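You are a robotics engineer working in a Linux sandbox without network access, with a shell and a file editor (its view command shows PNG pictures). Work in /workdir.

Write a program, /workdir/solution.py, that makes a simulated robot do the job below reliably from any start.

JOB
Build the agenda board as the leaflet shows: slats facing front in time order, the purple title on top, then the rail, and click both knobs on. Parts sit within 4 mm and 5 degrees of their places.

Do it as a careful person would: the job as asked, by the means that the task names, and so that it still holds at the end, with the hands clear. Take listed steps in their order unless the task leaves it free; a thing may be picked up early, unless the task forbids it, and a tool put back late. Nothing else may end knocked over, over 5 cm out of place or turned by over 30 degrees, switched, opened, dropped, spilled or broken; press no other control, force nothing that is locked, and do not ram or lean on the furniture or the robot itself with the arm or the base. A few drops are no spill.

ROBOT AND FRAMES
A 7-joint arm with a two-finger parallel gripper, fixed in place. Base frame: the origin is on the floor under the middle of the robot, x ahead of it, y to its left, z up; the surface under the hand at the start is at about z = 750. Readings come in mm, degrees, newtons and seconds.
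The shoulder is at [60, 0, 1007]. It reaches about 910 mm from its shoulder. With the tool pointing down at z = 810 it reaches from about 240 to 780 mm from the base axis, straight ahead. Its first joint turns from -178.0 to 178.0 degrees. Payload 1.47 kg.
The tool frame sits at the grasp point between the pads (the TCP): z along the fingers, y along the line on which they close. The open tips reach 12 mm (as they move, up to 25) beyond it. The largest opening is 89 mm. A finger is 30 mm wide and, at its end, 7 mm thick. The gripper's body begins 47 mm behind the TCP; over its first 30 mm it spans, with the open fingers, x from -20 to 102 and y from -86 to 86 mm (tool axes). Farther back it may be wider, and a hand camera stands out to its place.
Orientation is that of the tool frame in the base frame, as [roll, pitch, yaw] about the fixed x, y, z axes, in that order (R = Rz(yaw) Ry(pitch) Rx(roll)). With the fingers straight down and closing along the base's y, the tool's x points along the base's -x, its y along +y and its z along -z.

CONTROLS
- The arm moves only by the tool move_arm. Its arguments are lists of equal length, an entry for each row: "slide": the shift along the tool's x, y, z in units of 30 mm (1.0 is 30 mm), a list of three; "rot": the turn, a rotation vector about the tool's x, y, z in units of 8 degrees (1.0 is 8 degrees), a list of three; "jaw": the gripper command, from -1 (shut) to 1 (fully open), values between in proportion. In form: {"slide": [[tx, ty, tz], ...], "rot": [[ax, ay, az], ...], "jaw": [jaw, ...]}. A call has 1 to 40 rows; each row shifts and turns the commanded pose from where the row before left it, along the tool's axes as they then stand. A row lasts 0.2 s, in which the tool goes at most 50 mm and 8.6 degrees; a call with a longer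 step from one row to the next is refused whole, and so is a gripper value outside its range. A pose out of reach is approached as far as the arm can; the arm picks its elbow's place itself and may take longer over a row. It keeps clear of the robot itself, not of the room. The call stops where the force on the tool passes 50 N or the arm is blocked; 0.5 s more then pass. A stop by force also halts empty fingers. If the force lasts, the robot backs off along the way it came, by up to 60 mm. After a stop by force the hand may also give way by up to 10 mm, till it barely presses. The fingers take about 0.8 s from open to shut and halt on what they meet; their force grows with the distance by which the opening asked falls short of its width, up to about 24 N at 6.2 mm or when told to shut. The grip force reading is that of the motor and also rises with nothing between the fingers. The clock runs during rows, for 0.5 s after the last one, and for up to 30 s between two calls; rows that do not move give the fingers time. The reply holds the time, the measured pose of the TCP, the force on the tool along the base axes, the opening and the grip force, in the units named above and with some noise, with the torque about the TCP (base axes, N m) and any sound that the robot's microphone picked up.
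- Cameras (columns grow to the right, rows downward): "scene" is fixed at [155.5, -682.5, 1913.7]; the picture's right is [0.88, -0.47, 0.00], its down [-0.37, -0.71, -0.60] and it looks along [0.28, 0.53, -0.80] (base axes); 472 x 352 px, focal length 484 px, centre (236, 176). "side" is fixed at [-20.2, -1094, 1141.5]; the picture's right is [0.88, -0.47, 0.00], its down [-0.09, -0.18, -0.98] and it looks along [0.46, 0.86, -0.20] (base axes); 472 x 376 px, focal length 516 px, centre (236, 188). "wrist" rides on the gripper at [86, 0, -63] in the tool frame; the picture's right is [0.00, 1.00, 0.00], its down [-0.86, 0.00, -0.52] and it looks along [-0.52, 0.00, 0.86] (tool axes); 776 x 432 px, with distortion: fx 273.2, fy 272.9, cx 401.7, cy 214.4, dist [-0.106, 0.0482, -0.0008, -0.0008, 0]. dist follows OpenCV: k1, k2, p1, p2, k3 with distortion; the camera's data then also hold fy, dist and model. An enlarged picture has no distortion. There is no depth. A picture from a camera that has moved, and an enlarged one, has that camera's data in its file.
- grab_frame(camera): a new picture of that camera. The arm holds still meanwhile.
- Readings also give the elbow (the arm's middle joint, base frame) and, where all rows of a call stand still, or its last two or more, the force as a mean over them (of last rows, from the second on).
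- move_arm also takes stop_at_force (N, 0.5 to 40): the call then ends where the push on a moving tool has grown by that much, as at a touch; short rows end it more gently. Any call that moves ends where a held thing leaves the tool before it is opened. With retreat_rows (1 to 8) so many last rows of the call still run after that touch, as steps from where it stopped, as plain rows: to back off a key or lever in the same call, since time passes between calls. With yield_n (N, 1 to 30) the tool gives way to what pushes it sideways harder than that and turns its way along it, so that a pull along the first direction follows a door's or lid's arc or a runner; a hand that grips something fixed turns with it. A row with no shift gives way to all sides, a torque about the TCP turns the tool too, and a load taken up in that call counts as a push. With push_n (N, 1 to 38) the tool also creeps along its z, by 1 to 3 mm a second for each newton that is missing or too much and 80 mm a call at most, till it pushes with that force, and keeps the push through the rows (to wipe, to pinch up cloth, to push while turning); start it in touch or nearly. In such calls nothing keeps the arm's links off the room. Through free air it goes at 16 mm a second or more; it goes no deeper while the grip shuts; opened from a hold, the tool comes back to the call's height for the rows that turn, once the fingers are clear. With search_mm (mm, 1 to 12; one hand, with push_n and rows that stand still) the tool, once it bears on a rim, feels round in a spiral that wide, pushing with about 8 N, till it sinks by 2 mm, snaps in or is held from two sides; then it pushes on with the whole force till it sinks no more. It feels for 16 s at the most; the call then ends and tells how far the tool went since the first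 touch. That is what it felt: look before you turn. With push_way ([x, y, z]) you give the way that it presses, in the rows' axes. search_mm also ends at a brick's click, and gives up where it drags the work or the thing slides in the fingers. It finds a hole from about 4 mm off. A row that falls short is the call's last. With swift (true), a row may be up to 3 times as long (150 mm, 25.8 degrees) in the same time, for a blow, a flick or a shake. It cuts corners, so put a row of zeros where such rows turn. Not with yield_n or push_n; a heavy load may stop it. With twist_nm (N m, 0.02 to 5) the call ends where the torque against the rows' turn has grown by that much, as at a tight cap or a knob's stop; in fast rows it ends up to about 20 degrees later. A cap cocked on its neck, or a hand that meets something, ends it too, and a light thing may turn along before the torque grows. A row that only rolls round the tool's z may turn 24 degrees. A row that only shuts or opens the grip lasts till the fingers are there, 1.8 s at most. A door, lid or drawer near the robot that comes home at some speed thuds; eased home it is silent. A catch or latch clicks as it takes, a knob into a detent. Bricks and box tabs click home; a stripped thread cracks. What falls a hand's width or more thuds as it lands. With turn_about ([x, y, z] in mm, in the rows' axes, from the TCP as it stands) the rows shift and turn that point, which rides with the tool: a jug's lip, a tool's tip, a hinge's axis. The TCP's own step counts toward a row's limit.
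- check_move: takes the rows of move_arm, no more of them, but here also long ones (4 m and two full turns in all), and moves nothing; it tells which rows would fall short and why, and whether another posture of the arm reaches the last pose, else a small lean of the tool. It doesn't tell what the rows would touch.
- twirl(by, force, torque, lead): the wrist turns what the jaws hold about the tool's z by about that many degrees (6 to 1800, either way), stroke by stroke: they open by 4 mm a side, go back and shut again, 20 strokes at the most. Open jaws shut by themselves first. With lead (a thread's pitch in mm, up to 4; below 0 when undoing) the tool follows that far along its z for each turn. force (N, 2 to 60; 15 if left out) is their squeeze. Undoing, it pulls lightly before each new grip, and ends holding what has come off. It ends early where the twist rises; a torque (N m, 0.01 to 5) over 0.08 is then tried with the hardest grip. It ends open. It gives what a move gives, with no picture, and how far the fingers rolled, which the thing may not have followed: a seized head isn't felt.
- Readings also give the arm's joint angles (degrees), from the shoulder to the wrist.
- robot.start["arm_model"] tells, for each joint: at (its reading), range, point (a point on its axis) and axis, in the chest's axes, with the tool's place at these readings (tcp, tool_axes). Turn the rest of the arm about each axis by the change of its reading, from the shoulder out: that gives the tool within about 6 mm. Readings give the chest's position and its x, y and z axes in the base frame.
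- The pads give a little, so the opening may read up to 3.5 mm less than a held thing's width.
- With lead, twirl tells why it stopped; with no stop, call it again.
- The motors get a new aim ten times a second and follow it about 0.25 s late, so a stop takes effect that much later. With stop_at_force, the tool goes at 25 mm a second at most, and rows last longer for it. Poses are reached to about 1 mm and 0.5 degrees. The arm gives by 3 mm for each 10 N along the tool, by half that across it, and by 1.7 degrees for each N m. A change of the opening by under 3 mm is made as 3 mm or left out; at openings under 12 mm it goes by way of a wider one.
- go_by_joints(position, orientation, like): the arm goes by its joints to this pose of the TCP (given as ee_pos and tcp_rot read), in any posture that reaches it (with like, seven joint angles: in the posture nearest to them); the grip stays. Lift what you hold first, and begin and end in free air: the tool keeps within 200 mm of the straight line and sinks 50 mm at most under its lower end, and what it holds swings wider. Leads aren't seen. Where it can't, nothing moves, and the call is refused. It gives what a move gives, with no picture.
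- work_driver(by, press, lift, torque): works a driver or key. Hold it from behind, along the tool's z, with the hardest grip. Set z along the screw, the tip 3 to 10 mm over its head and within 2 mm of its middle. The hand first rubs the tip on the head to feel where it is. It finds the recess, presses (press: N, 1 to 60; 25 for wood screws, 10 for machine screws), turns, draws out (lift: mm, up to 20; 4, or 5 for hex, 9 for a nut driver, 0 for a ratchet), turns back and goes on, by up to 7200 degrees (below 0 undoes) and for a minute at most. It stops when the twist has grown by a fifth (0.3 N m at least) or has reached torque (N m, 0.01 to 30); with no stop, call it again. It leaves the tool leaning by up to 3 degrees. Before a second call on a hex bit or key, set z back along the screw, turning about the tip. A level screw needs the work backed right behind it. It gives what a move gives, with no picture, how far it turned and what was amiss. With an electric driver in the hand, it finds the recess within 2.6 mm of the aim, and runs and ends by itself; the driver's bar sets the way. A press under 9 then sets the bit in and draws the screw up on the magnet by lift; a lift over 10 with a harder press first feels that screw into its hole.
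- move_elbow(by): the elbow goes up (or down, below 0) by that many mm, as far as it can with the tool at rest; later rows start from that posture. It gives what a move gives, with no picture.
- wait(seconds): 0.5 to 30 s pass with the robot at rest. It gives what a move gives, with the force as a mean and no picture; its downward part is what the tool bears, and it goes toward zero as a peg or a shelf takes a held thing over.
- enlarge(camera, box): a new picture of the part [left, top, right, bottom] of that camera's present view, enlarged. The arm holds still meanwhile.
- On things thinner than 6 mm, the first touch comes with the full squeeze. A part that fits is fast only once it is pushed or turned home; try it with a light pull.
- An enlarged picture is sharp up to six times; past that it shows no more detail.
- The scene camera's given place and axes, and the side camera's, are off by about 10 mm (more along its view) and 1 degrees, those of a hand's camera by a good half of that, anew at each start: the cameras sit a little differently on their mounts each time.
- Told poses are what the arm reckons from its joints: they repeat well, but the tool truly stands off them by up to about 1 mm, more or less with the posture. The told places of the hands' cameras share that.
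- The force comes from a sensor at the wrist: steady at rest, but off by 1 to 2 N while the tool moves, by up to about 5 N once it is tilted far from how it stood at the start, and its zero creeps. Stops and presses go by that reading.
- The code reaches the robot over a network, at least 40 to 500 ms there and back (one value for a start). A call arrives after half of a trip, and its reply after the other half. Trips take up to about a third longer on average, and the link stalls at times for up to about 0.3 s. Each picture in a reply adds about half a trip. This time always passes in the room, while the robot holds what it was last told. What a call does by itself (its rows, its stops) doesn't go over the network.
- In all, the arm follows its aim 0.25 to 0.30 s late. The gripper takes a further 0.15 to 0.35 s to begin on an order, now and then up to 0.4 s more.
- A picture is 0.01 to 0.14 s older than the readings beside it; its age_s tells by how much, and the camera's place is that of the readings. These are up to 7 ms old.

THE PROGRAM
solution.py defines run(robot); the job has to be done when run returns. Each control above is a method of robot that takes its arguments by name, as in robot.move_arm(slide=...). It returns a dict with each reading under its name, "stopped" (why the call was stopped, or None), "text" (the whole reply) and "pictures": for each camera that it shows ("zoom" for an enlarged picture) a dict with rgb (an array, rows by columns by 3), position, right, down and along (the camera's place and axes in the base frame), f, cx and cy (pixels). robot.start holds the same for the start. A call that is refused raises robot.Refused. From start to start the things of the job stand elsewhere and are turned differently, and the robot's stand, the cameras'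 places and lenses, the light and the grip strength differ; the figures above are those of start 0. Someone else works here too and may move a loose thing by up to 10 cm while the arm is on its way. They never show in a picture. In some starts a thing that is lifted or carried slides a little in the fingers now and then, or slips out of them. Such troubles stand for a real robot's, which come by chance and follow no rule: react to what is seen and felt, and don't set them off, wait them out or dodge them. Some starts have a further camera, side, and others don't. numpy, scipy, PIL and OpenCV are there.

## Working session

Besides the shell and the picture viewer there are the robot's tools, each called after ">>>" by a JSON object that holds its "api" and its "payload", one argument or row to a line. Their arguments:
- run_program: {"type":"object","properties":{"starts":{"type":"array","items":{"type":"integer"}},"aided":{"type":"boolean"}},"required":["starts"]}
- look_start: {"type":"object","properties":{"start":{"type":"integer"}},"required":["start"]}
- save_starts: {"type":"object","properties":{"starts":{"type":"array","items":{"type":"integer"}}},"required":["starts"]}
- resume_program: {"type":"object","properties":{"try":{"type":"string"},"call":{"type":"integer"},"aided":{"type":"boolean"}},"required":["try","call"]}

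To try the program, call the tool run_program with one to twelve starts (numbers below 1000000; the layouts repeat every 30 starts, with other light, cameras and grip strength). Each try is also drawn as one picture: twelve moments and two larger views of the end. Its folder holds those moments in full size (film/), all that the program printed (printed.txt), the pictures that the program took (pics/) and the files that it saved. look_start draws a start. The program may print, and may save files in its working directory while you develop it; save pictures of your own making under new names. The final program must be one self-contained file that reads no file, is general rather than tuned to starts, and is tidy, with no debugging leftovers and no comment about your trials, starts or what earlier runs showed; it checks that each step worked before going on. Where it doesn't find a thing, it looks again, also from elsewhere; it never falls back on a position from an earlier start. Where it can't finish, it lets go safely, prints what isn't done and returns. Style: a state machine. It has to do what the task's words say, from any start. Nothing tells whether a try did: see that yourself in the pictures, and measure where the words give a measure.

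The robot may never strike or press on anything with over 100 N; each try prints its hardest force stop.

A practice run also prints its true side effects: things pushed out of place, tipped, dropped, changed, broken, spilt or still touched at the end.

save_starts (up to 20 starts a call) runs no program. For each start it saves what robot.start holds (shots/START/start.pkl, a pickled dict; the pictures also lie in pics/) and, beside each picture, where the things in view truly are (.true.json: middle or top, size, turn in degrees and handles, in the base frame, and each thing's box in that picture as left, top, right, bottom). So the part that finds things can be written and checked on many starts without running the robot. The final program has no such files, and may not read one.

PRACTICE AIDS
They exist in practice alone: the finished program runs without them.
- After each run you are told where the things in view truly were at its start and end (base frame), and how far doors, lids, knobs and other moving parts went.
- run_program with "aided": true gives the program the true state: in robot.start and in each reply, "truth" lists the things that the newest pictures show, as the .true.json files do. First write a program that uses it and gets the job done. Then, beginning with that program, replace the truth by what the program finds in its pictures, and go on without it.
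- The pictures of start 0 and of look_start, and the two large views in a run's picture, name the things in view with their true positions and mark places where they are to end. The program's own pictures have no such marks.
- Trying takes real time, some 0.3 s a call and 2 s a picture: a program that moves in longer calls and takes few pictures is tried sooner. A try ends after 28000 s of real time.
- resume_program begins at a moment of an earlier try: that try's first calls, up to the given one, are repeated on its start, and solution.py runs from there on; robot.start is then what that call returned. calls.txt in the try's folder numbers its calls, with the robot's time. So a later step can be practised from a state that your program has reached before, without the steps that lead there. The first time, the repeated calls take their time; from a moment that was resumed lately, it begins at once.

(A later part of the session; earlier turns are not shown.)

```bash
cd /workdir; cat src/c_survey.py src/d_motion.py src/e_arm.py src/f_grasps.py
```

```text
# -------------------------------------------------------------------------------- survey

def ramp(values, low, high):
    return np.clip((values - low) / (high - low), 0, 1).astype(np.float32)


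def look_of(rgb, table, look):
    """How much each pixel has the look, from 0 to 1, judged against the table's colour. A look
    is a slat's name, "wood", "metal", "dark", "black", or "any" for all but the table."""
    soft = cv2.GaussianBlur(rgb.astype(np.float32), (0, 0), 0.7)
    if look in SLAT_HUES:
        hue, saturation, value = cv2.split(cv2.cvtColor(soft / np.float32(table), cv2.COLOR_RGB2HSV))
        low, high = SLAT_HUES[look]
        least = {"green": 0.22, "purple": 0.28, "teal": 0.33}.get(look, 0.42)
        return (ramp(np.abs(wrapped(hue - (low + high) / 2)) - (high - low) / 2, 3, -3)
                * ramp(saturation, least - 0.07, least + 0.07) * ramp(value, 0.12, 0.3))
    red, green, blue = cv2.split(np.log((soft + 8) / np.float32(table + 8)))
    warm, bright = red - blue, (red + green + blue) / 3
    plain = ramp(np.abs(green - (red + blue) / 2), 0.25, 0.15)
    if look == "wood":
        return ramp(warm, 0.08, 0.25) * ramp(warm, 1.1, 0.8) * plain
    if look == "metal":
        return ramp(warm, -0.06, -0.22) * ramp(warm, -0.9, -0.7) * ramp(bright, -0.9, -0.6) * plain
    if look == "dark":
        return ramp(bright, -0.25, -0.6) * ramp(warm, 0.0, -0.15) * plain
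    if look == "black":
        return ramp(bright, -0.55, -0.95) * ramp(warm, 0.35, 0.15)
    return np.maximum(ramp(np.abs(warm), 0.1, 0.22), ramp(bright, -0.6, -0.9))


class Survey:
    """Plan views of the table from wide pictures, in which things are spotted by their look."""

    CELL = 3.0
    XS, YS = np.arange(220.0, 920.0, CELL), np.arange(-580.0, 860.0, CELL)

    def __init__(self, pictures, others=()):
        self.pictures, self.others = pictures, others
        self.plan = functools.cache(self._plan)
        self.colours = [self._table_colour(picture) for picture in pictures]
        self.colour = np.mean(self.colours, axis=0)
        taken, known = self.plan("any", TABLE)
        self.bare = (taken < 0.5) & (known > 0)
        self.edge = self.YS[self.bare.sum(axis=0) * self.CELL > 110].max(initial=0.0)

    def _grid(self, z):
        return face_grid(np.eye(4), self.XS, self.YS, [z])

    def _table_colour(self, picture):
        """The commonest warm tint on the table's plane."""
        rgb, seen = picture.sample(picture.rgb, self._grid(TABLE)[::4, self.YS < 500][:, ::4])
        warm = np.log((rgb[seen, 0] + 8.0) / (rgb[seen, 2] + 8.0))
        return np.median(rgb[seen][warm >= np.percentile(warm, 40)], axis=0)

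    def _plan(self, look, z):
        """How much each cell at that height has the look, and whether it was seen. A slat's
        colour counts in any picture, all else only where all that show the cell agree."""
        views = [picture.sample(look_of(picture.rgb, colour, look), self._grid(z), self.others)
                 for picture, colour in zip(self.pictures, self.colours)]
        looks, seen = map(np.array, zip(*views))
        merged = (looks * seen).max(axis=0) if look in SLAT_HUES else np.where(seen, looks, 1).min(axis=0)
        return np.float32(merged * seen.any(axis=0)), np.float32(seen.any(axis=0))

    def spot(self, look, z, length, width, gap, rim):
        """Level poses on the table of patches of that look, height and size, the best first.
        From `gap` mm outside the patch, a rim has to look different."""
        alike, known = self.plan(look, z)
        other = known - (alike if look in SLAT_HUES else self.plan("any", z)[0])
        layers = np.dstack([alike * (self.YS < self.edge), known, other])
        boxes = [tuple(2 * int((side / 2 + grown) / self.CELL) + 1 for side in (length, width))
                 for grown in (0, gap, gap + rim)]
        inner, between, outer = np.prod(boxes, axis=1)
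        middle, apart = np.array(alike.shape) / 2, max(0.4 * length, 24)
        patches = []
        step = 180.0 if length == width else np.degrees(max(10.0, width / 3) / length)
        for yaw in np.arange(0.0, 180.0, step):
            axes = level(yaw=yaw)[:2, :2]
            half = (middle @ np.abs(axes)).astype(int)
            warp = np.c_[axes, middle - axes @ half]
            turned = cv2.warpAffine(layers, warp[::-1], tuple(2 * half),
                                    flags=cv2.INTER_LINEAR | cv2.WARP_INVERSE_MAP)
            sums = [cv2.boxFilter(turned, -1, box, normalize=False) for box in boxes]
            inside, around = sums[0] / inner, (sums[2] - sums[1]) / (outer - between)
            scores = (inside[..., 0] / np.maximum(inside[..., 1], 0.8)
                      * (around[..., 2] / np.maximum(around[..., 1], 0.8)) ** 3)
            for _ in range(6):
                _, score, _, cell = cv2.minMaxLoc(scores)
                cv2.circle(scores, cell, int(apart / self.CELL), 0, -1)
                x, y = warp @ (*cell, 1) * self.CELL + (self.XS[0], self.YS[0])
                patches.append((score, level(x, y, TABLE, yaw)))
        distinct = []
        for score, at in sorted(patches, key=lambda patch: -patch[0]):
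            if score > 0.06 and all(difference(at, other)[0] > apart for other in distinct):
                distinct.append(at)
        return distinct

    def clearance(self, points):
        """How far the points are from whatever is not bare table."""
        bare = cv2.medianBlur(np.uint8(self.bare), 3)
        distances = cv2.distanceTransform(np.pad(bare, 1), cv2.DIST_L2, 3)[1:-1, 1:-1] * self.CELL
        cells = (points[..., :2] - (self.XS[0], self.YS[0])) / self.CELL
        return map_coordinates(distances, np.moveaxis(cells, -1, 0), order=1)

    def clutter(self, near):
        """Boxes for whatever stands around a place, the thing there left out."""
        levels = np.array([10, 26, 50, 80])
        solid = np.cumprod([self.plan("any", TABLE + z)[0][::4, ::4] > 0.5 for z in levels], axis=0)
        grid, heights = self._grid(TABLE)[::4, ::4], (solid.T * levels).max(axis=-1).T
        away = norm(grid[..., :2] - near[:2], axis=-1)
        chosen = (heights > 0) & (away > 32) & (away < 140)
        return np.array([pose(foot) @ box((-6, 6), (-6, 6), (0, height))
                         for foot, height in zip(grid[chosen], heights[chosen])]).reshape(-1, 4, 4)


# --------------------------------------------------------------------------------- reach

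SHOULDER = np.array([60.0, 0.0, 1007.0])
UPPER_ARM, FOREARM, ELBOW_OFFSET, WRIST_OFFSET, HAND_LENGTH = 297.6, 351.1, 77.5, 76.0, 247.0
LEAST_STRETCH, MOST_STRETCH, MOST_ROLL = 190.0, 641.0, 163.0
FULL_OPENING, FINGER_REACH = 89.0, 25.0
DOWN = rolled(180)
HAND_BODY = np.array([box((-30, 30), (-52, 52), (-100, -47)), box((-38, 38), (-52, 52), (-154, -100)),
                      box((-56, -33), (-17, 17), (-122, -84)), box((-38, 38), (-38, 38), (-200, -154)),
                      pose((92.7, 0, -74), (0, -31, 0)) @ box((-14, 14), (-22, 22), (-14, 14)),
                      pose((65, 0, -105), (0, -42, 0)) @ box((-36, 36), (-15, 15), (-7, 7))])


def finger_boxes(opening):
    """The fingers and their links in the tool frame; the tips draw back as they open."""
    half = opening / 2
    tip = FINGER_REACH - 13 * (opening / FULL_OPENING) ** 2
    sections = [((half, half + 9), (tip - 12, tip)), ((half, half + 13), (tip - 40, tip - 12)),
                ((0.6 * half + 4, half + 28), (-36, tip - 40)), ((8, 0.7 * half + 55), (-57, -32))]
    return np.array([box((-15, 15), side * np.array(ys), zs) for ys, zs in sections for side in (1, -1)])


def aimed(position, heading, tilt):
    """The tool pointing down with its camera toward `heading`, then tilted that way."""
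    return level(*position, heading) @ DOWN @ pitched(tilt)


def heading_of(tool):
    return bearing(tool[:3, 1]) + 90


def azimuth(point):
    return bearing(point - SHOULDER)


def stretch(tools):
    """The least distance from shoulder to wrist with which the tool poses are reached."""
    axis = tools[..., :3, 2]
    back = SHOULDER - tools[..., :3, 3] + HAND_LENGTH * axis
    return norm(back - WRIST_OFFSET * across(back, axis), axis=-1)


def posture(tools):
    """With the elbow up: the wrist, the elbow, and the way from the tool's axis to the wrist."""
    axis = tools[..., :3, 2]
    top = tools[..., :3, 3] - HAND_LENGTH * axis
    forearm_end = SHOULDER
    for _ in range(3):
        offset = across(forearm_end - top, axis)
        wrist = top + WRIST_OFFSET * offset
        line, length = unit(wrist - SHOULDER), norm(wrist - SHOULDER, axis=-1, keepdims=True)
        foot = np.clip((length + (UPPER_ARM ** 2 - FOREARM ** 2) / length) / 2, -UPPER_ARM, UPPER_ARM)
        elbow = SHOULDER + foot * line + np.sqrt(UPPER_ARM ** 2 - foot ** 2) * across(UP, line)
        forearm_end = elbow + ELBOW_OFFSET * across(elbow - SHOULDER + UP, unit(wrist - elbow))
    return wrist, elbow, offset


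def wrist_roll(tools):
    """The last joint's angle, which is zero with the camera facing away from the robot."""
    offset = posture(tools)[2]
    return np.degrees(np.arctan2((offset * tools[..., :3, 1]).sum(axis=-1),
                                 -(offset * tools[..., :3, 0]).sum(axis=-1)))


def spare_reach(tools):
    """How far the poses are from the arm's limits: mm of stretch or degrees of roll."""
    span = stretch(tools)
    return min(MOST_STRETCH - span.max(), span.min() - LEAST_STRETCH,
               MOST_ROLL - np.abs(wrist_roll(tools)).max())


def within_reach(tools):
    """The poses, drawn toward or away from the robot as far as the arm's stretch needs."""
    tools = tools.copy()
    for _ in range(6):
        span = stretch(tools)[..., None]
        outward = across(tools[..., :3, 3] - SHOULDER, UP)
        tools[..., :3, 3] += outward * (np.clip(span, LEAST_STRETCH, MOST_STRETCH) - span)
    return tools


def link_boxes(start, end, upward, width, height, overhang):
    along = unit(end - start)
    upward = across(upward, along)
    length = norm(end - start, axis=-1, keepdims=True) / 2 + overhang
    boxes = np.tile(np.eye(4), (len(along), 1, 1))
    boxes[:, :3] = np.stack([along * length, np.cross(upward, along) * width, upward * height,
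                             (start + end) / 2], axis=-1)
    return boxes


def body_boxes(tools, carried):
    """For each tool pose the boxes of arm and hand; `carried` adds boxes in the tool frame."""
    wrist, elbow, offset = posture(tools)
    links = [link_boxes(wrist - WRIST_OFFSET * offset, wrist, tools[:, :3, 2], 55, 47, 40),
             link_boxes(wrist, elbow, UP, 65, 52, 0), link_boxes(elbow, SHOULDER, UP, 65, 55, 0)]
    return np.concatenate([tools[:, None] @ np.concatenate([HAND_BODY, carried]),
                           np.stack(links, axis=1)], axis=1)


def line_between(start, goal, step, turn_step, unwind=False):
    """Poses after `start` up to `goal`. With `unwind` the tool turns about the vertical the
    way round that keeps the last joint off its stop, else the short way."""
    turn = 0.0
    if unwind:
        wanted = azimuth(goal[:3, 3]) - azimuth(start[:3, 3]) - wrist_roll(goal) + wrist_roll(start)
        turn = wanted + wrapped(heading_of(goal) - heading_of(start) - wanted)
    lean = turn_of(inv(start) @ level(yaw=-turn) @ goal)
    way = goal[:3, 3] - start[:3, 3]
    count = int(max(norm(way) / step, (abs(turn) + norm(lean)) / turn_step)) + 1
    shares = np.arange(1, count + 1)[:, None] / count
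    poses = np.tile(np.eye(4), (count, 1, 1))
    poses[:, :3, :3] = (Rotation.from_rotvec(shares * turn * UP, degrees=True).as_matrix()
                        @ start[:3, :3] @ Rotation.from_rotvec(shares * lean, degrees=True).as_matrix())
    poses[:, :3, 3] = start[:3, 3] + shares * way
    return poses


def plan_route(start, goal, carried, obstacles, margin=18.0):
    """The shortest route by up to two waypoints that keeps clear of the obstacles, as legs of
    poses; None if there is none. Near a tight end, that end's own gap is enough. No detour
    leads toward the back of the table, where the leaflet stands."""
    ends = np.array([start, goal])
    end_gaps = gaps(body_boxes(ends, carried), obstacles)

    def leg(first, last):
        poses = within_reach(line_between(first, last, 20.0, 4.0, unwind=True))
        poses[-1] = last
        away = norm(poses[:, None, :3, 3] - ends[:, :3, 3], axis=-1)
        needed = np.minimum(margin, (end_gaps - 1 + 0.1 * away).min(axis=1))
        return poses if (gaps(body_boxes(poses, carried), obstacles) >= needed).all() else None

    shifts = np.array([(0, 0, height) + side * toward(90 + angle) for height in (0, 50, 110, 220)
                       for side, count in ((0, 1), (70, 5), (170, 5))
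                       for angle in np.arange(count) * 45.0])
    options = [np.array([end, *within_reach(np.array([pose(shift) @ end for shift in shifts[1:]]))])
               for end in ends]
    leaving = functools.cache(lambda k: leg(start, options[0][k]))
    arriving = functools.cache(lambda k: leg(options[1][k], goal))
    detours = norm(shifts * (1.5, 1.5, 1), axis=1)
    lengths = (detours[:, None] + detours
               + norm(options[0][:, None, :3, 3] - options[1][:, :3, 3], axis=-1))
    tried = 0
    for out, back in zip(*np.unravel_index(np.argsort(lengths, axis=None), lengths.shape)):
        if (out and leaving(out) is None) or (back and arriving(back) is None):
            continue
        middle = leg(options[0][out], options[1][back])
        if middle is not None:
            return [leaving(out)] * bool(out) + [middle] + [arriving(back)] * bool(back)
        tried += 1
        if tried > 1500:
            break
    return None


# ----------------------------------------------------------------------------------- arm

class Trouble(Exception):
    """A step did not work."""


class Arm:
    """The robot's controls in terms of poses: `tool` is where the tool is, `aim` where it was sent."""

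    def __init__(self, robot):
        self.robot = robot
        self.sounds = ""
        self._note(robot.start)
        self.aim, self.opening = self.tool, FULL_OPENING
        self.mount = np.eye(4)
        self.wide_angle = Picture(robot.start["pictures"]["wrist"], self.mount)
        self.lens = inv(self.tool) @ self.wide_angle.told

    def _note(self, reply):
        self.tool = pose(reply["ee_pos"])
        self.tool[:3, :3] = Rotation.from_euler("xyz", reply["tcp_rot"], degrees=True).as_matrix()
        self.width, self.elbow = reply["width"], np.array(reply["elbow"])
        self.empty = self.width < 1.5
        self.twisted = abs(reply["joint angles"][2]) > 60
        self.sounds += str(reply.get("heard", ""))

    def follow(self, poses, **options):
        """Sends the tool through the poses, one a row; false if it was stopped on the way."""
        for first in range(0, len(poses), 40):
            rows = np.array(poses[first:first + 40])
            steps = inv(np.array([self.aim, *rows[:-1]])) @ rows
            reply = self.robot.move_arm(slide=(steps[:, :3, 3] / 30).tolist(),
                                        rot=[(turn_of(step) / 8).tolist() for step in steps],
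                                        jaw=[2 * self.opening / FULL_OPENING - 1] * len(rows), **options)
            self._note(reply)
            if reply["stopped"]:
                way = np.vstack([line_between(start, goal, 0.25, 0.25)
                                 for start, goal in zip([self.aim, *rows], rows)])
                marks = np.array([(0, 0, 0, 1), (100, 0, 0, 1), (0, 100, 0, 1)]).T
                self.aim = way[norm((way - self.tool) @ marks, axis=(1, 2)).argmin()]
                return False
            self.aim = rows[-1]
        return True

    def slide(self, *goals, step=40.0, **options):
        """Goes in straight lines through the goals, `step` mm a row."""
        return self.follow([row for start, goal in zip([self.aim, *goals], goals)
                            for row in line_between(start, goal, step, min(8.0, step))], **options)

    def settle(self, goal, focus=(0, 0, 0)):
        """Shifts the aim until the tool's point `focus` stands where `goal` puts it. The arm
        turns in steps of half a degree, so only shifts can do that."""
        for gain in (1.0, 0.6):
            error = mapped(goal, focus) - mapped(self.tool, focus)
            if norm(error) < 0.85:
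                break
            self.follow([pose(gain * error) @ self.aim] * 2)

    def travel(self, goal, obstacles, load=NOTHING):
        """Goes to the goal on a free route, with the boxes `load` in the hand."""
        legs = plan_route(self.aim, goal, np.concatenate([finger_boxes(self.width), load]), obstacles)
        if legs is None:
            raise Trouble("there is no free route")
        for poses in legs:
            if not self.slide(*poses[::-2][::-1], step=48.0):
                raise Trouble("the arm was stopped on its way")
        if norm(self.elbow - posture(goal)[1]) > 90:
            self._note(self.robot.move_elbow(by=200))
        if difference(self.tool, goal)[0] > 2.5:
            self.follow([self.aim] * 3)
        if difference(self.tool, goal)[0] > 3:
            self.aim = self.tool
            self.slide(goal, step=10)
        error = (self.tool - goal)[:3, 3]
        self.aim = pose(error * (1.0 if norm(error) > 3 else 0.3)) @ self.aim
        if norm(error) > 8:
            raise Trouble("the arm fell short")

    def rise_to(self, height):
        if height > self.aim[2, 3] + 1:
            self.slide(within_reach(raised(self.aim, height - self.aim[2, 3])), step=20)

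    def unfold(self, goal):
        """Rises and goes by the joints to the goal, so that the elbow is up."""
        self.rise_to(goal[2, 3])
        self._note(self.robot.go_by_joints(
            position=goal[:3, 3].tolist(),
            orientation=Rotation.from_matrix(goal[:3, :3]).as_euler("xyz", degrees=True).tolist(),
            like=[azimuth(goal[:3, 3]), -20, 0, 110, 0, 60, float(wrist_roll(goal))]))
        self.aim = goal

    def set_opening(self, opening):
        if opening != self.opening:
            self.opening = opening
            self.follow([self.aim])

    def _picture(self, data, margin=0.0):
        picture = Picture(data, self.mount)
        self.tool = picture.told @ inv(self.lens)
        picture.hand = list(self.tool @ grown([*finger_boxes(self.width), HAND_BODY[0]], margin))
        return picture

    def wide_picture(self):
        return self._picture(self.robot.grab_frame(camera="wrist")["pictures"]["wrist"], 6.0)

    def close_picture(self, points, margin):
        """An enlarged picture of the points, as far as they are in view, and `margin` mm around."""
        around = (points[:, None] + margin * np.vstack([np.eye(3), -np.eye(3)])).reshape(-1, 3)
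        pixels = self.wide_angle.project(mapped(inv(self.tool @ self.lens @ self.mount), around))
        size = self.wide_angle.size
        low, high = np.clip(pixels.min(axis=0), 0, size), np.clip(pixels.max(axis=0), 0, size)
        half = np.maximum(high - low, size / 6) / 2
        middle = np.clip((low + high) / 2, half, size - half)
        corners = np.rint([*middle - half, *middle + half]).astype(int).tolist()
        return self._picture(self.robot.enlarge(camera="wrist", box=corners)["pictures"]["zoom"])

    def overlook(self, eye, target, turn=0.0):
        """The tool pose that puts the camera at `eye`, or as near as it gets, looking at `target`;
        `turn` is the camera's heading relative to the way from the robot."""
        heading = azimuth(eye) + turn
        ahead = np.degrees(np.arctan2((target - eye) @ toward(heading), eye[2] - target[2]))
        tool = aimed((0, 0, 0), heading, np.clip(ahead + 18, 0, 45))
        tool[:3, 3] = eye - mapped(tool, self.lens[:3, 3])
        return within_reach(tool)


# -------------------------------------------------------------------------------- grasps

@dataclass(eq=False)
class Grasp:
    frame: np.ndarray       # the tool's pose in the part's frame
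    width: float            # the part's width between the fingers
    opening: float          # the opening with which the fingers come and go
    hover: float            # the rise of the tool at which the fingers are clear of the part
    cost: float
    lean: float = 0.0       # the angle by which the closing fingers tip the part in its holder

    def tipped(self, at):
        """The pose that the part at `at` takes when the fingers have closed on it."""
        return at @ pose((0, 0, SLOT_DEPTH), (self.lean, 0, 0)) @ level(z=-SLOT_DEPTH)


def grasp(shape, heading, tilt, offset, lowest, width, opening, cost):
    """A grasp `offset` mm toward the camera, with the fingers' lowest corner at height `lowest`."""
    depth = FINGER_REACH * np.cos(np.radians(tilt)) + 15 * abs(np.sin(np.radians(tilt)))
    frame = aimed(offset * toward(heading) + (lowest + depth) * UP, heading, tilt)
    return Grasp(frame, width, opening, shape.high[2] - lowest + 9, cost)


def slat_grasps(styles):
    """Grasps from either end. A slat has play in its slot, so a far one can be taken leaning."""
    return [replace(grasp(SLAT, heading, tilt, offset, 3 + abs(lean) / 4, 5, 18 + abs(lean) / 4,
                          cost + (lean / 6) ** 2), lean=lean)
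            for heading in (0, 180) for tilt, offset, cost in styles
            for lean in (0, 4, -4, 8, -8, 12, -12, 16, -16, 19, -19)]


@dataclass(eq=False)
class Kind:
    shape: Shape
    grasps: list            # the grasps in which the part can be put into its place
    fetching: list          # those that only serve to bring it to where it is grasped anew
    symmetries: tuple       # the turns about the vertical under which the part stays the same
    lift: float             # the rise that takes it clear of where it lay
    peek: tuple             # the shift (toward the camera, across, up) that bares its place
    play: tuple             # how far it may move between the pads: forward, down and tipping
    doubt: tuple            # how far a lead may be off: along, across and in its turn
    proof: float            # the support with which a picture has to confirm it


POSTS = Kind(POST, [grasp(POST, heading, tilt, 0, POST_HEIGHT - 38, width, width + 16, cost)
                    for heading, width in ((0, 18), (90, 24), (180, 18), (270, 24))
                    for tilt, cost in ((0, 0.5), (10, 0), (20, 0), (28, 0.5), (35, 1.5))],
             [], (0,), 39, (-40, 0, 16), (10, 22, 12), (30, 30, 24), 0.62)
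SLATS = Kind(SLAT, slat_grasps([(20, 8, 0), (25, 18, 1), (16, 2, 1.5)]),
             slat_grasps([(8, 0, 0.5), (30, 0, 0.3), (40, 0, 0.8), (30, -40, 1.2)]),
             (0,), 34, (0, 0, 0), (0, 22, 0), (50, 15, 7), 0.45)
RAILS = Kind(RAIL, [grasp(RAIL, 0, tilt, offset, -10, 22, 40, cost)
                    for tilt, offset, cost in ((20, 30, 0), (30, 30, 1), (10, 42, 2))],
             [], (0, 180), 32, (0, 28, 0), (10, 14, 12), (25, 20, 7), 0.45)
KNOBS = Kind(KNOB, [grasp(KNOB, 0, tilt, 0, 2.5, 25, 42, cost)
                    for tilt, cost in ((10, 0.5), (20, 0), (30, 1), (38, 3))],
             [], tuple(range(0, 360, 15)), 45, (-28, 0, 0), (0, 14, 0), (22, 22, 0), 0.55)
KINDS = {"post": POSTS, "rail": RAILS, "knob": KNOBS, **dict.fromkeys(SLAT_HUES, SLATS)}


def strain(tools, opening, obstacles, clutter):
    """A cost for tool poses near the arm's limits or near obstacles; infinite if impossible.
    Clutter is known only roughly, so it rules nothing out."""
    spare = spare_reach(tools)
    if spare < 0:
        return np.inf
    body = body_boxes(tools, finger_boxes(opening))
    gap = gaps(body, obstacles).min()
    if gap < 2.5:
        return np.inf
    return 30 / (spare + 6) + 8 / gap + 0.3 * (12 - gaps(body, clutter, 12.0).min())


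def easiest(kind, grip, at, rise, obstacles, clutter=NOTHING):
    """Of the poses that are the same to the part as `at`, the one at which the arm has the
    least strain in that grasp, from there up to `rise` above it; and that strain."""
    heights = np.linspace(0, max(rise, grip.hover), 2 + int(rise / 50))
    poses = [at @ level(yaw=turn) for turn in kind.symmetries]
    costs = [strain(np.array([raised(frame, height) for height in heights]) @ grip.frame,
                    grip.opening, obstacles, clutter) for frame in poses]
    return poses[np.argmin(costs)], min(costs)
```

```bash
cd /workdir; sed -n 1,320p src/g_builder.py
```

```text
# ------------------------------------------------------------------------------- builder

class State(enum.Enum):
    SURVEY = enum.auto()
    STUDY = enum.auto()
    FIND = enum.auto()
    PLAN = enum.auto()
    PICK = enum.auto()
    GAUGE = enum.auto()
    CARRY = enum.auto()
    INSERT = enum.auto()
    RELEASE = enum.auto()
    CHECK = enum.auto()
    SET_DOWN = enum.auto()
    RECOVER = enum.auto()
    FINISH = enum.auto()
    DONE = enum.auto()


@dataclass(eq=False)
class Step:
    name: str
    seat: np.ndarray        # where the part belongs, in the plinth's frame
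    done: bool = False

    @property
    def rise(self):
        """The height above the seat from which the part is put in."""
        top = PLINTH_HEIGHT if self.name == "post" else POST_TOP + PIN_HEIGHT
        return top + 9 - self.seat[2, 3]


@dataclass(eq=False)
class Move:
    """One part's way in one grasp."""
    grasp: Grasp
    source: np.ndarray
    direct: bool            # false where the part is only set down to be grasped anew
    place: np.ndarray = None


def leaflet_steps(plinth):
    """The steps in the leaflet's order; of two like parts the farther one comes first."""
    seats = sorted(POST_SEATS, key=lambda seat: -norm((plinth @ seat)[:3, 3] - SHOULDER))
    return [*[Step("post", seat) for seat in seats],
            *[Step(name, level(z=PLINTH_HEIGHT + k * SLAT_HEIGHT)) for k, name in enumerate(SLAT_HUES)],
            Step("rail", level(z=POST_TOP)),
            *[Step("knob", seat @ level(PIN_X, 0, POST_HEIGHT + RAIL_HEIGHT)) for seat in seats]]


TABLE_BOX = box((0, 1400), (-1000, 1000), (TABLE - 100, TABLE - 4))
LOW_THINGS = raised(TABLE_BOX, 34)
EYE_HEIGHT, SURVEY_HEIGHT, FARTHEST = 1135.0, 1260.0, 900.0
SURVEY_EYES = [((470, -210), (470, 290)), ((560, -330), (400, 30), (560, 400)),
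               ((620, -100), (380, -300), (620, 220), (330, 420))]
STUDY_VIEWS = [((0, -190), 40), ((150, 0), -100), ((0, 190), -40), ((-150, 0), 100)]
NEUTRAL = aimed((450, 50, 1150), 0, 20)
REGRASP_COST = 5.0
PATIENCE = 7


class Builder:
    """The state machine. Each state is a method that returns the next state."""

    def __init__(self, robot):
        self.arm = Arm(robot)
        self.steps = leaflet_steps(np.eye(4))
        self.plan_view = self.plinth = None
        self.plinth_seen = False
        self.table_edge = np.inf
        self.leads = {name: [] for name in KINDS}      # where parts are thought to be
        self.loose = {name: [] for name in KINDS}      # measured poses of parts yet to be used
        self.move = None
        self.held = None                               # the part's pose in the tool frame
        self.clear_height = 0.0                        # where the last descent began
        self.surveys = self.setbacks = 0
        self.troubled = None

    def run(self):
        state = State.SURVEY
        while state is not State.DONE:
            try:
                state = getattr(self, state.name.lower())()
            except (Trouble, self.arm.robot.Refused) as trouble:
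                print(f"{state.name}: {trouble}")
                self.troubled, self.setbacks = state, self.setbacks + 1
                state = State.RECOVER if self.setbacks < PATIENCE + 3 else State.FINISH

    # What is known

    @property
    def step(self):
        return next((step for step in self.steps if not step.done), None)

    @property
    def kind(self):
        return KINDS[self.step.name]

    def needed(self, name):
        return sum(step.name == name and not step.done for step in self.steps)

    def built(self, plinth):
        """The boxes of the parts that are in place."""
        return np.concatenate([NOTHING, *[plinth @ step.seat @ KINDS[step.name].shape.boxes
                                          for step in self.steps if step.done]])

    def things(self, besides=None):
        """The boxes of the board and of the free posts, but for the part at `besides`."""
        if self.plinth is None:
            return NOTHING
        standing = [(KINDS[step.name].shape, self.plinth @ step.seat) for step in self.steps if step.done]
        free = self.needed("post") - (self.held is not None)
        standing += [(POST, at) for at in (self.loose["post"] + self.leads["post"])[:max(free, 0)]]
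        return np.concatenate([self.plinth @ PLINTH.boxes, *[
            at @ shape.boxes for shape, at in standing
            if besides is None or difference(at, besides)[0] > 6]])

    def obstacles(self, floor=TABLE_BOX, besides=None):
        wall = box((0, 1400), (min(self.table_edge + 15, 1000), 1400), (0, 2000))
        return np.concatenate([[floor, wall], self.things(besides)])

    def travel(self, goal):
        load = NOTHING if self.held is None else self.held @ self.kind.shape.boxes
        self.arm.travel(goal, self.obstacles(LOW_THINGS), load)

    # Looking

    def view(self, eye, target, turn=0.0):
        """The tool pose for that view, moved away from the wall where it comes too near."""
        tool = self.arm.overlook(eye, target, turn)
        body = body_boxes(tool[None], finger_boxes(FULL_OPENING))[0]
        leftmost = (body[:, 1, 3] + np.abs(body[:, 1, :3]).sum(axis=1)).max()
        return level(y=min(0.0, self.table_edge - 15 - leftmost)) @ tool

    def look_at(self, shape, at, margin, way):
        """A close picture of the shape from a place with a free view, if possible toward `way`."""
        points, middle = mapped(at, shape.points[::5]), mapped(at, shape.middle)
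        distance = 120 if shape is SLAT else 80
        eyes = [middle + distance * toward(way + turn) + (EYE_HEIGHT - middle[2]) * UP
                for turn in (0, 35, -35, 70, -70, 110, -110)]
        others = self.things(besides=at)
        hidden = [behind(others, eye, points).mean() + 0.04 * k for k, eye in enumerate(eyes)]
        self.arm.set_opening(FULL_OPENING)
        self.travel(self.view(eyes[np.argmin(hidden)], middle))
        return self.arm.close_picture(mapped(at, shape.corners), margin)

    def tones_of(self, look):
        """The function that makes things of that look stand out in a picture, if there is one."""
        if look in ("dark", *SLAT_HUES):
            return lambda picture: look_of(picture.rgb, self.plan_view.colour, look)
        return None

    def measure(self, picture, guess, span=(4, 4, 3), turns=(0,)):
        """The exact pose of the step's part, upright near `guess`; None if it doesn't show."""
        name, kind, others = self.step.name, self.kind, self.things(besides=guess)
        along, sideways, spin = np.minimum(span, kind.doubt)
        at, support = max((locate([picture], kind.shape, guess @ level(yaw=turn),
                                  (along, sideways, 0, 0, 0, spin), (along, sideways, 0.7, 0.2, 0.2, spin),
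                                  others, tones=self.tones_of(name)) for turn in turns),
                          key=lambda result: result[1])
        if kind is SLATS:
            look = self.tones_of(name)(picture)
            if Sight(picture, kind.shape, at, others).contrast(inv(picture.camera) @ at, look) < 0.3:
                return None
        return at if support > kind.proof else None

    def examine(self, lead):
        """Looks closely at a lead; the exact pose of the part there, or None."""
        kind = self.kind
        if kind is not SLATS:
            picture = self.look_at(kind.shape, lead, 35, azimuth(lead[:3, 3]) + 180)
            return self.measure(picture, lead, kind.doubt, (0, 180) if kind is POSTS else (0,))
        first = None
        for _ in range(2):
            picture = self.look_at(SLAT, lead, 45, bearing(-lead[:3, 1]))
            at = self.measure(picture, lead, kind.doubt)
            if at is None:
                break
            if print_contrast(picture, at, 70, SLAT.high[1], (6, 18)) > 0.08:
                return at
            first, lead = at if first is None else first, at @ level(yaw=180)
        return first

    def in_front(self, at, depth=np.inf):
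        """Points of the step's part at that pose on the camera's side of the fingers, from the
        farthest one to `depth` mm nearer."""
        points = mapped(at, self.kind.shape.points) - self.arm.tool[:3, 3]
        points = points[points @ toward(heading_of(self.arm.tool)) > -14]
        reach = norm(points, axis=1)
        return points[reach > reach.max() - depth] + self.arm.tool[:3, 3]

    def measure_held(self, also=np.zeros((0, 3)), others=()):
        """Measures how the part sits in the hand: snugly as before, or else slid and tipped.
        Returns the picture of its far end, which takes in the points `also`."""
        arm, kind, name = self.arm, self.kind, self.step.name
        expected, pivot = arm.tool @ self.held, aimed(arm.tool[:3, 3], heading_of(arm.tool), 0)
        pictures = [arm.close_picture(np.vstack([self.in_front(expected, 26), also]), 7)]
        if kind in (POSTS, RAILS):
            pictures.append(arm.close_picture(self.in_front(expected), 10))
        forward, sink, tip = kind.play
        at, support = locate(pictures, kind.shape, expected, (1.2, 1.2, 0, 0, min(tip, 1.2), 0),
                             (1, 1, forward / 10, 0.2, tip / 6, 0.3), others, pivot, self.tones_of(name))
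        if difference(at @ inv(expected) @ pivot, pivot)[0] > 1.9:
            support = 0.0
        if support < 0.8:
            slid = locate(pictures, kind.shape, expected, (forward, 1.2, sink, 0, tip, 0),
                          (forward / 2, 1, 8, 0.2, tip / 2, 0.3), others, pivot, self.tones_of(name))
            if slid[1] > support + 0.12:
                at, support = slid
        if support < 0.45:
            raise Trouble(f"the {name} doesn't show in the hand")
        self.held = inv(arm.tool) @ at
        return pictures[0]

    def barely_held(self):
        """Whether the part has slid so far that the fingers have little left of it."""
        grip = self.move.grasp
        return inv(self.held)[2, 3] - grip.frame[2, 3] > grip.hover - 23

    def underside(self):
        return mapped(self.arm.tool @ self.held, self.kind.shape.corners)[:, 2].min()

    def keep_height(self, underside):
        """Rises by as much as the held part has sunk below that height."""
        sunk = underside - self.underside()
        if sunk > 3:
            self.arm.rise_to(self.arm.aim[2, 3] + sunk)

    # Finding the things

    def survey(self):
        """Takes wide pictures of the whole table, from other places each time."""
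        pictures = []
        self.arm.set_opening(FULL_OPENING)
        for x, y in SURVEY_EYES[self.surveys % len(SURVEY_EYES)]:
            view = self.view(np.array([x, y, SURVEY_HEIGHT]), np.array([x + 110.0, y, TABLE]))
            if self.surveys or pictures:
                self.travel(view)
            else:
                self.arm.unfold(view)
            pictures.append(self.arm.wide_picture())
        self.plan_view = Survey(pictures, self.built(self.plinth))
        self.table_edge = max(self.plan_view.edge, self.table_edge if self.surveys else 0.0)
        self.surveys += 1
        if not self.plinth_seen:
            return State.STUDY
        self.spot_parts()
        return State.FIND

    def spotted(self, look, z, *patch):
        """The best few patches of that look that the arm can get to."""
        return [at for at in self.plan_view.spot(look, TABLE + z, *patch)
                if norm(at[:2, 3]) < FARTHEST][:3 + (look == "black")]

    def spot_parts(self):
        """Takes leads for the parts that are still needed from the newest survey."""
        for name in filter(self.needed, KINDS):
            if name == "post":
                leads = [block @ level(yaw=turn) @ level(-BLOCK_SOCKET_X, 0, HOLDER_FLOOR)
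                         for block in self.spotted("wood", 30, 110, 60, 6, 12) for turn in (0, 180)]
            elif name == "rail":
                leads = [raised(at, REST_HEIGHT) for at in self.spotted("metal", 22, 248, 22, 5, 10)]
            elif name == "knob":
                leads = self.spotted("black", 15, 17, 17, 12, 14)
            else:
                leads = [raised(at, HOLDER_FLOOR) @ level(yaw=180 * (at[:2, 1] @ at[:2, 3] < 0))
                         for at in self.spotted(name, 27, 200, 6, 9, 10)]
            self.leads[name] = self.loose[name] + [
                at for at in leads if (np.abs((inv(self.plinth) @ at)[:2, 3]) > PLINTH.high[:2]).any()]
            self.loose[name] = []

    def circle_plinth(self, guess):
        """Pictures from all sides with the plinth's pose in each, as far as they show it."""
        pictures, sightings = [], []
        for side, turn in STUDY_VIEWS:
            eye = mapped(guess, (*side, EYE_HEIGHT + 10 - TABLE))
            self.travel(self.view(eye, guess[:3, 3], turn))
            span, spin = (28, 4) if sightings else (42, 20)
            picture = self.arm.close_picture(mapped(guess, PLINTH.corners), span + 7)
            at, support = locate([picture], PLINTH, guess, (span, span, 16, 0, 0, spin),
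                                 (20, 20, 12, 1, 1, 12), self.built(guess), tones=self.tones_of("dark"))
            if support < 0.6:
                break
            pictures, sightings = pictures + [picture], sightings + [at]
            guess = mean_level(sightings)
        return pictures, sightings

    def study(self):
        """Measures the plinth, tells its front by the lettering, and calibrates the camera."""
        begun = self.steps[0].done
        for guess in [self.plinth] * begun + self.spotted("dark", 22, 270, 110, 6, 14):
            pictures, sightings = self.circle_plinth(guess)
            if len(pictures) == len(STUDY_VIEWS):
                mount, plinth, support = calibrate(pictures, sightings, self.built(sightings[0]))
                if support > 0.7:
                    break
        else:
            raise Trouble("the plinth was not found")
        self.arm.mount = mount
        for picture in pictures + self.plan_view.pictures:
            picture.camera = picture.told @ mount
        ways = [plinth, plinth @ level(yaw=180)]
        if begun:
            self.plinth = max(ways, key=lambda way: way[:3, 0] @ self.plinth[:3, 0])
        else:
            self.plinth = max(ways, key=lambda way: max(
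                print_contrast(picture, way, 80, PLINTH.high[1], (4, 16)) for picture in pictures))
            self.steps = leaflet_steps(self.plinth)
        self.plinth_seen = True
        self.plan_view = Survey(self.plan_view.pictures, self.built(self.plinth))
        self.spot_parts()
        return State.FIND

    def find(self):
        """Measures the next part; of the posts both, since either may go first."""
        if self.arm.twisted:
            self.travel(NEUTRAL)
            self.arm.unfold(NEUTRAL)
```

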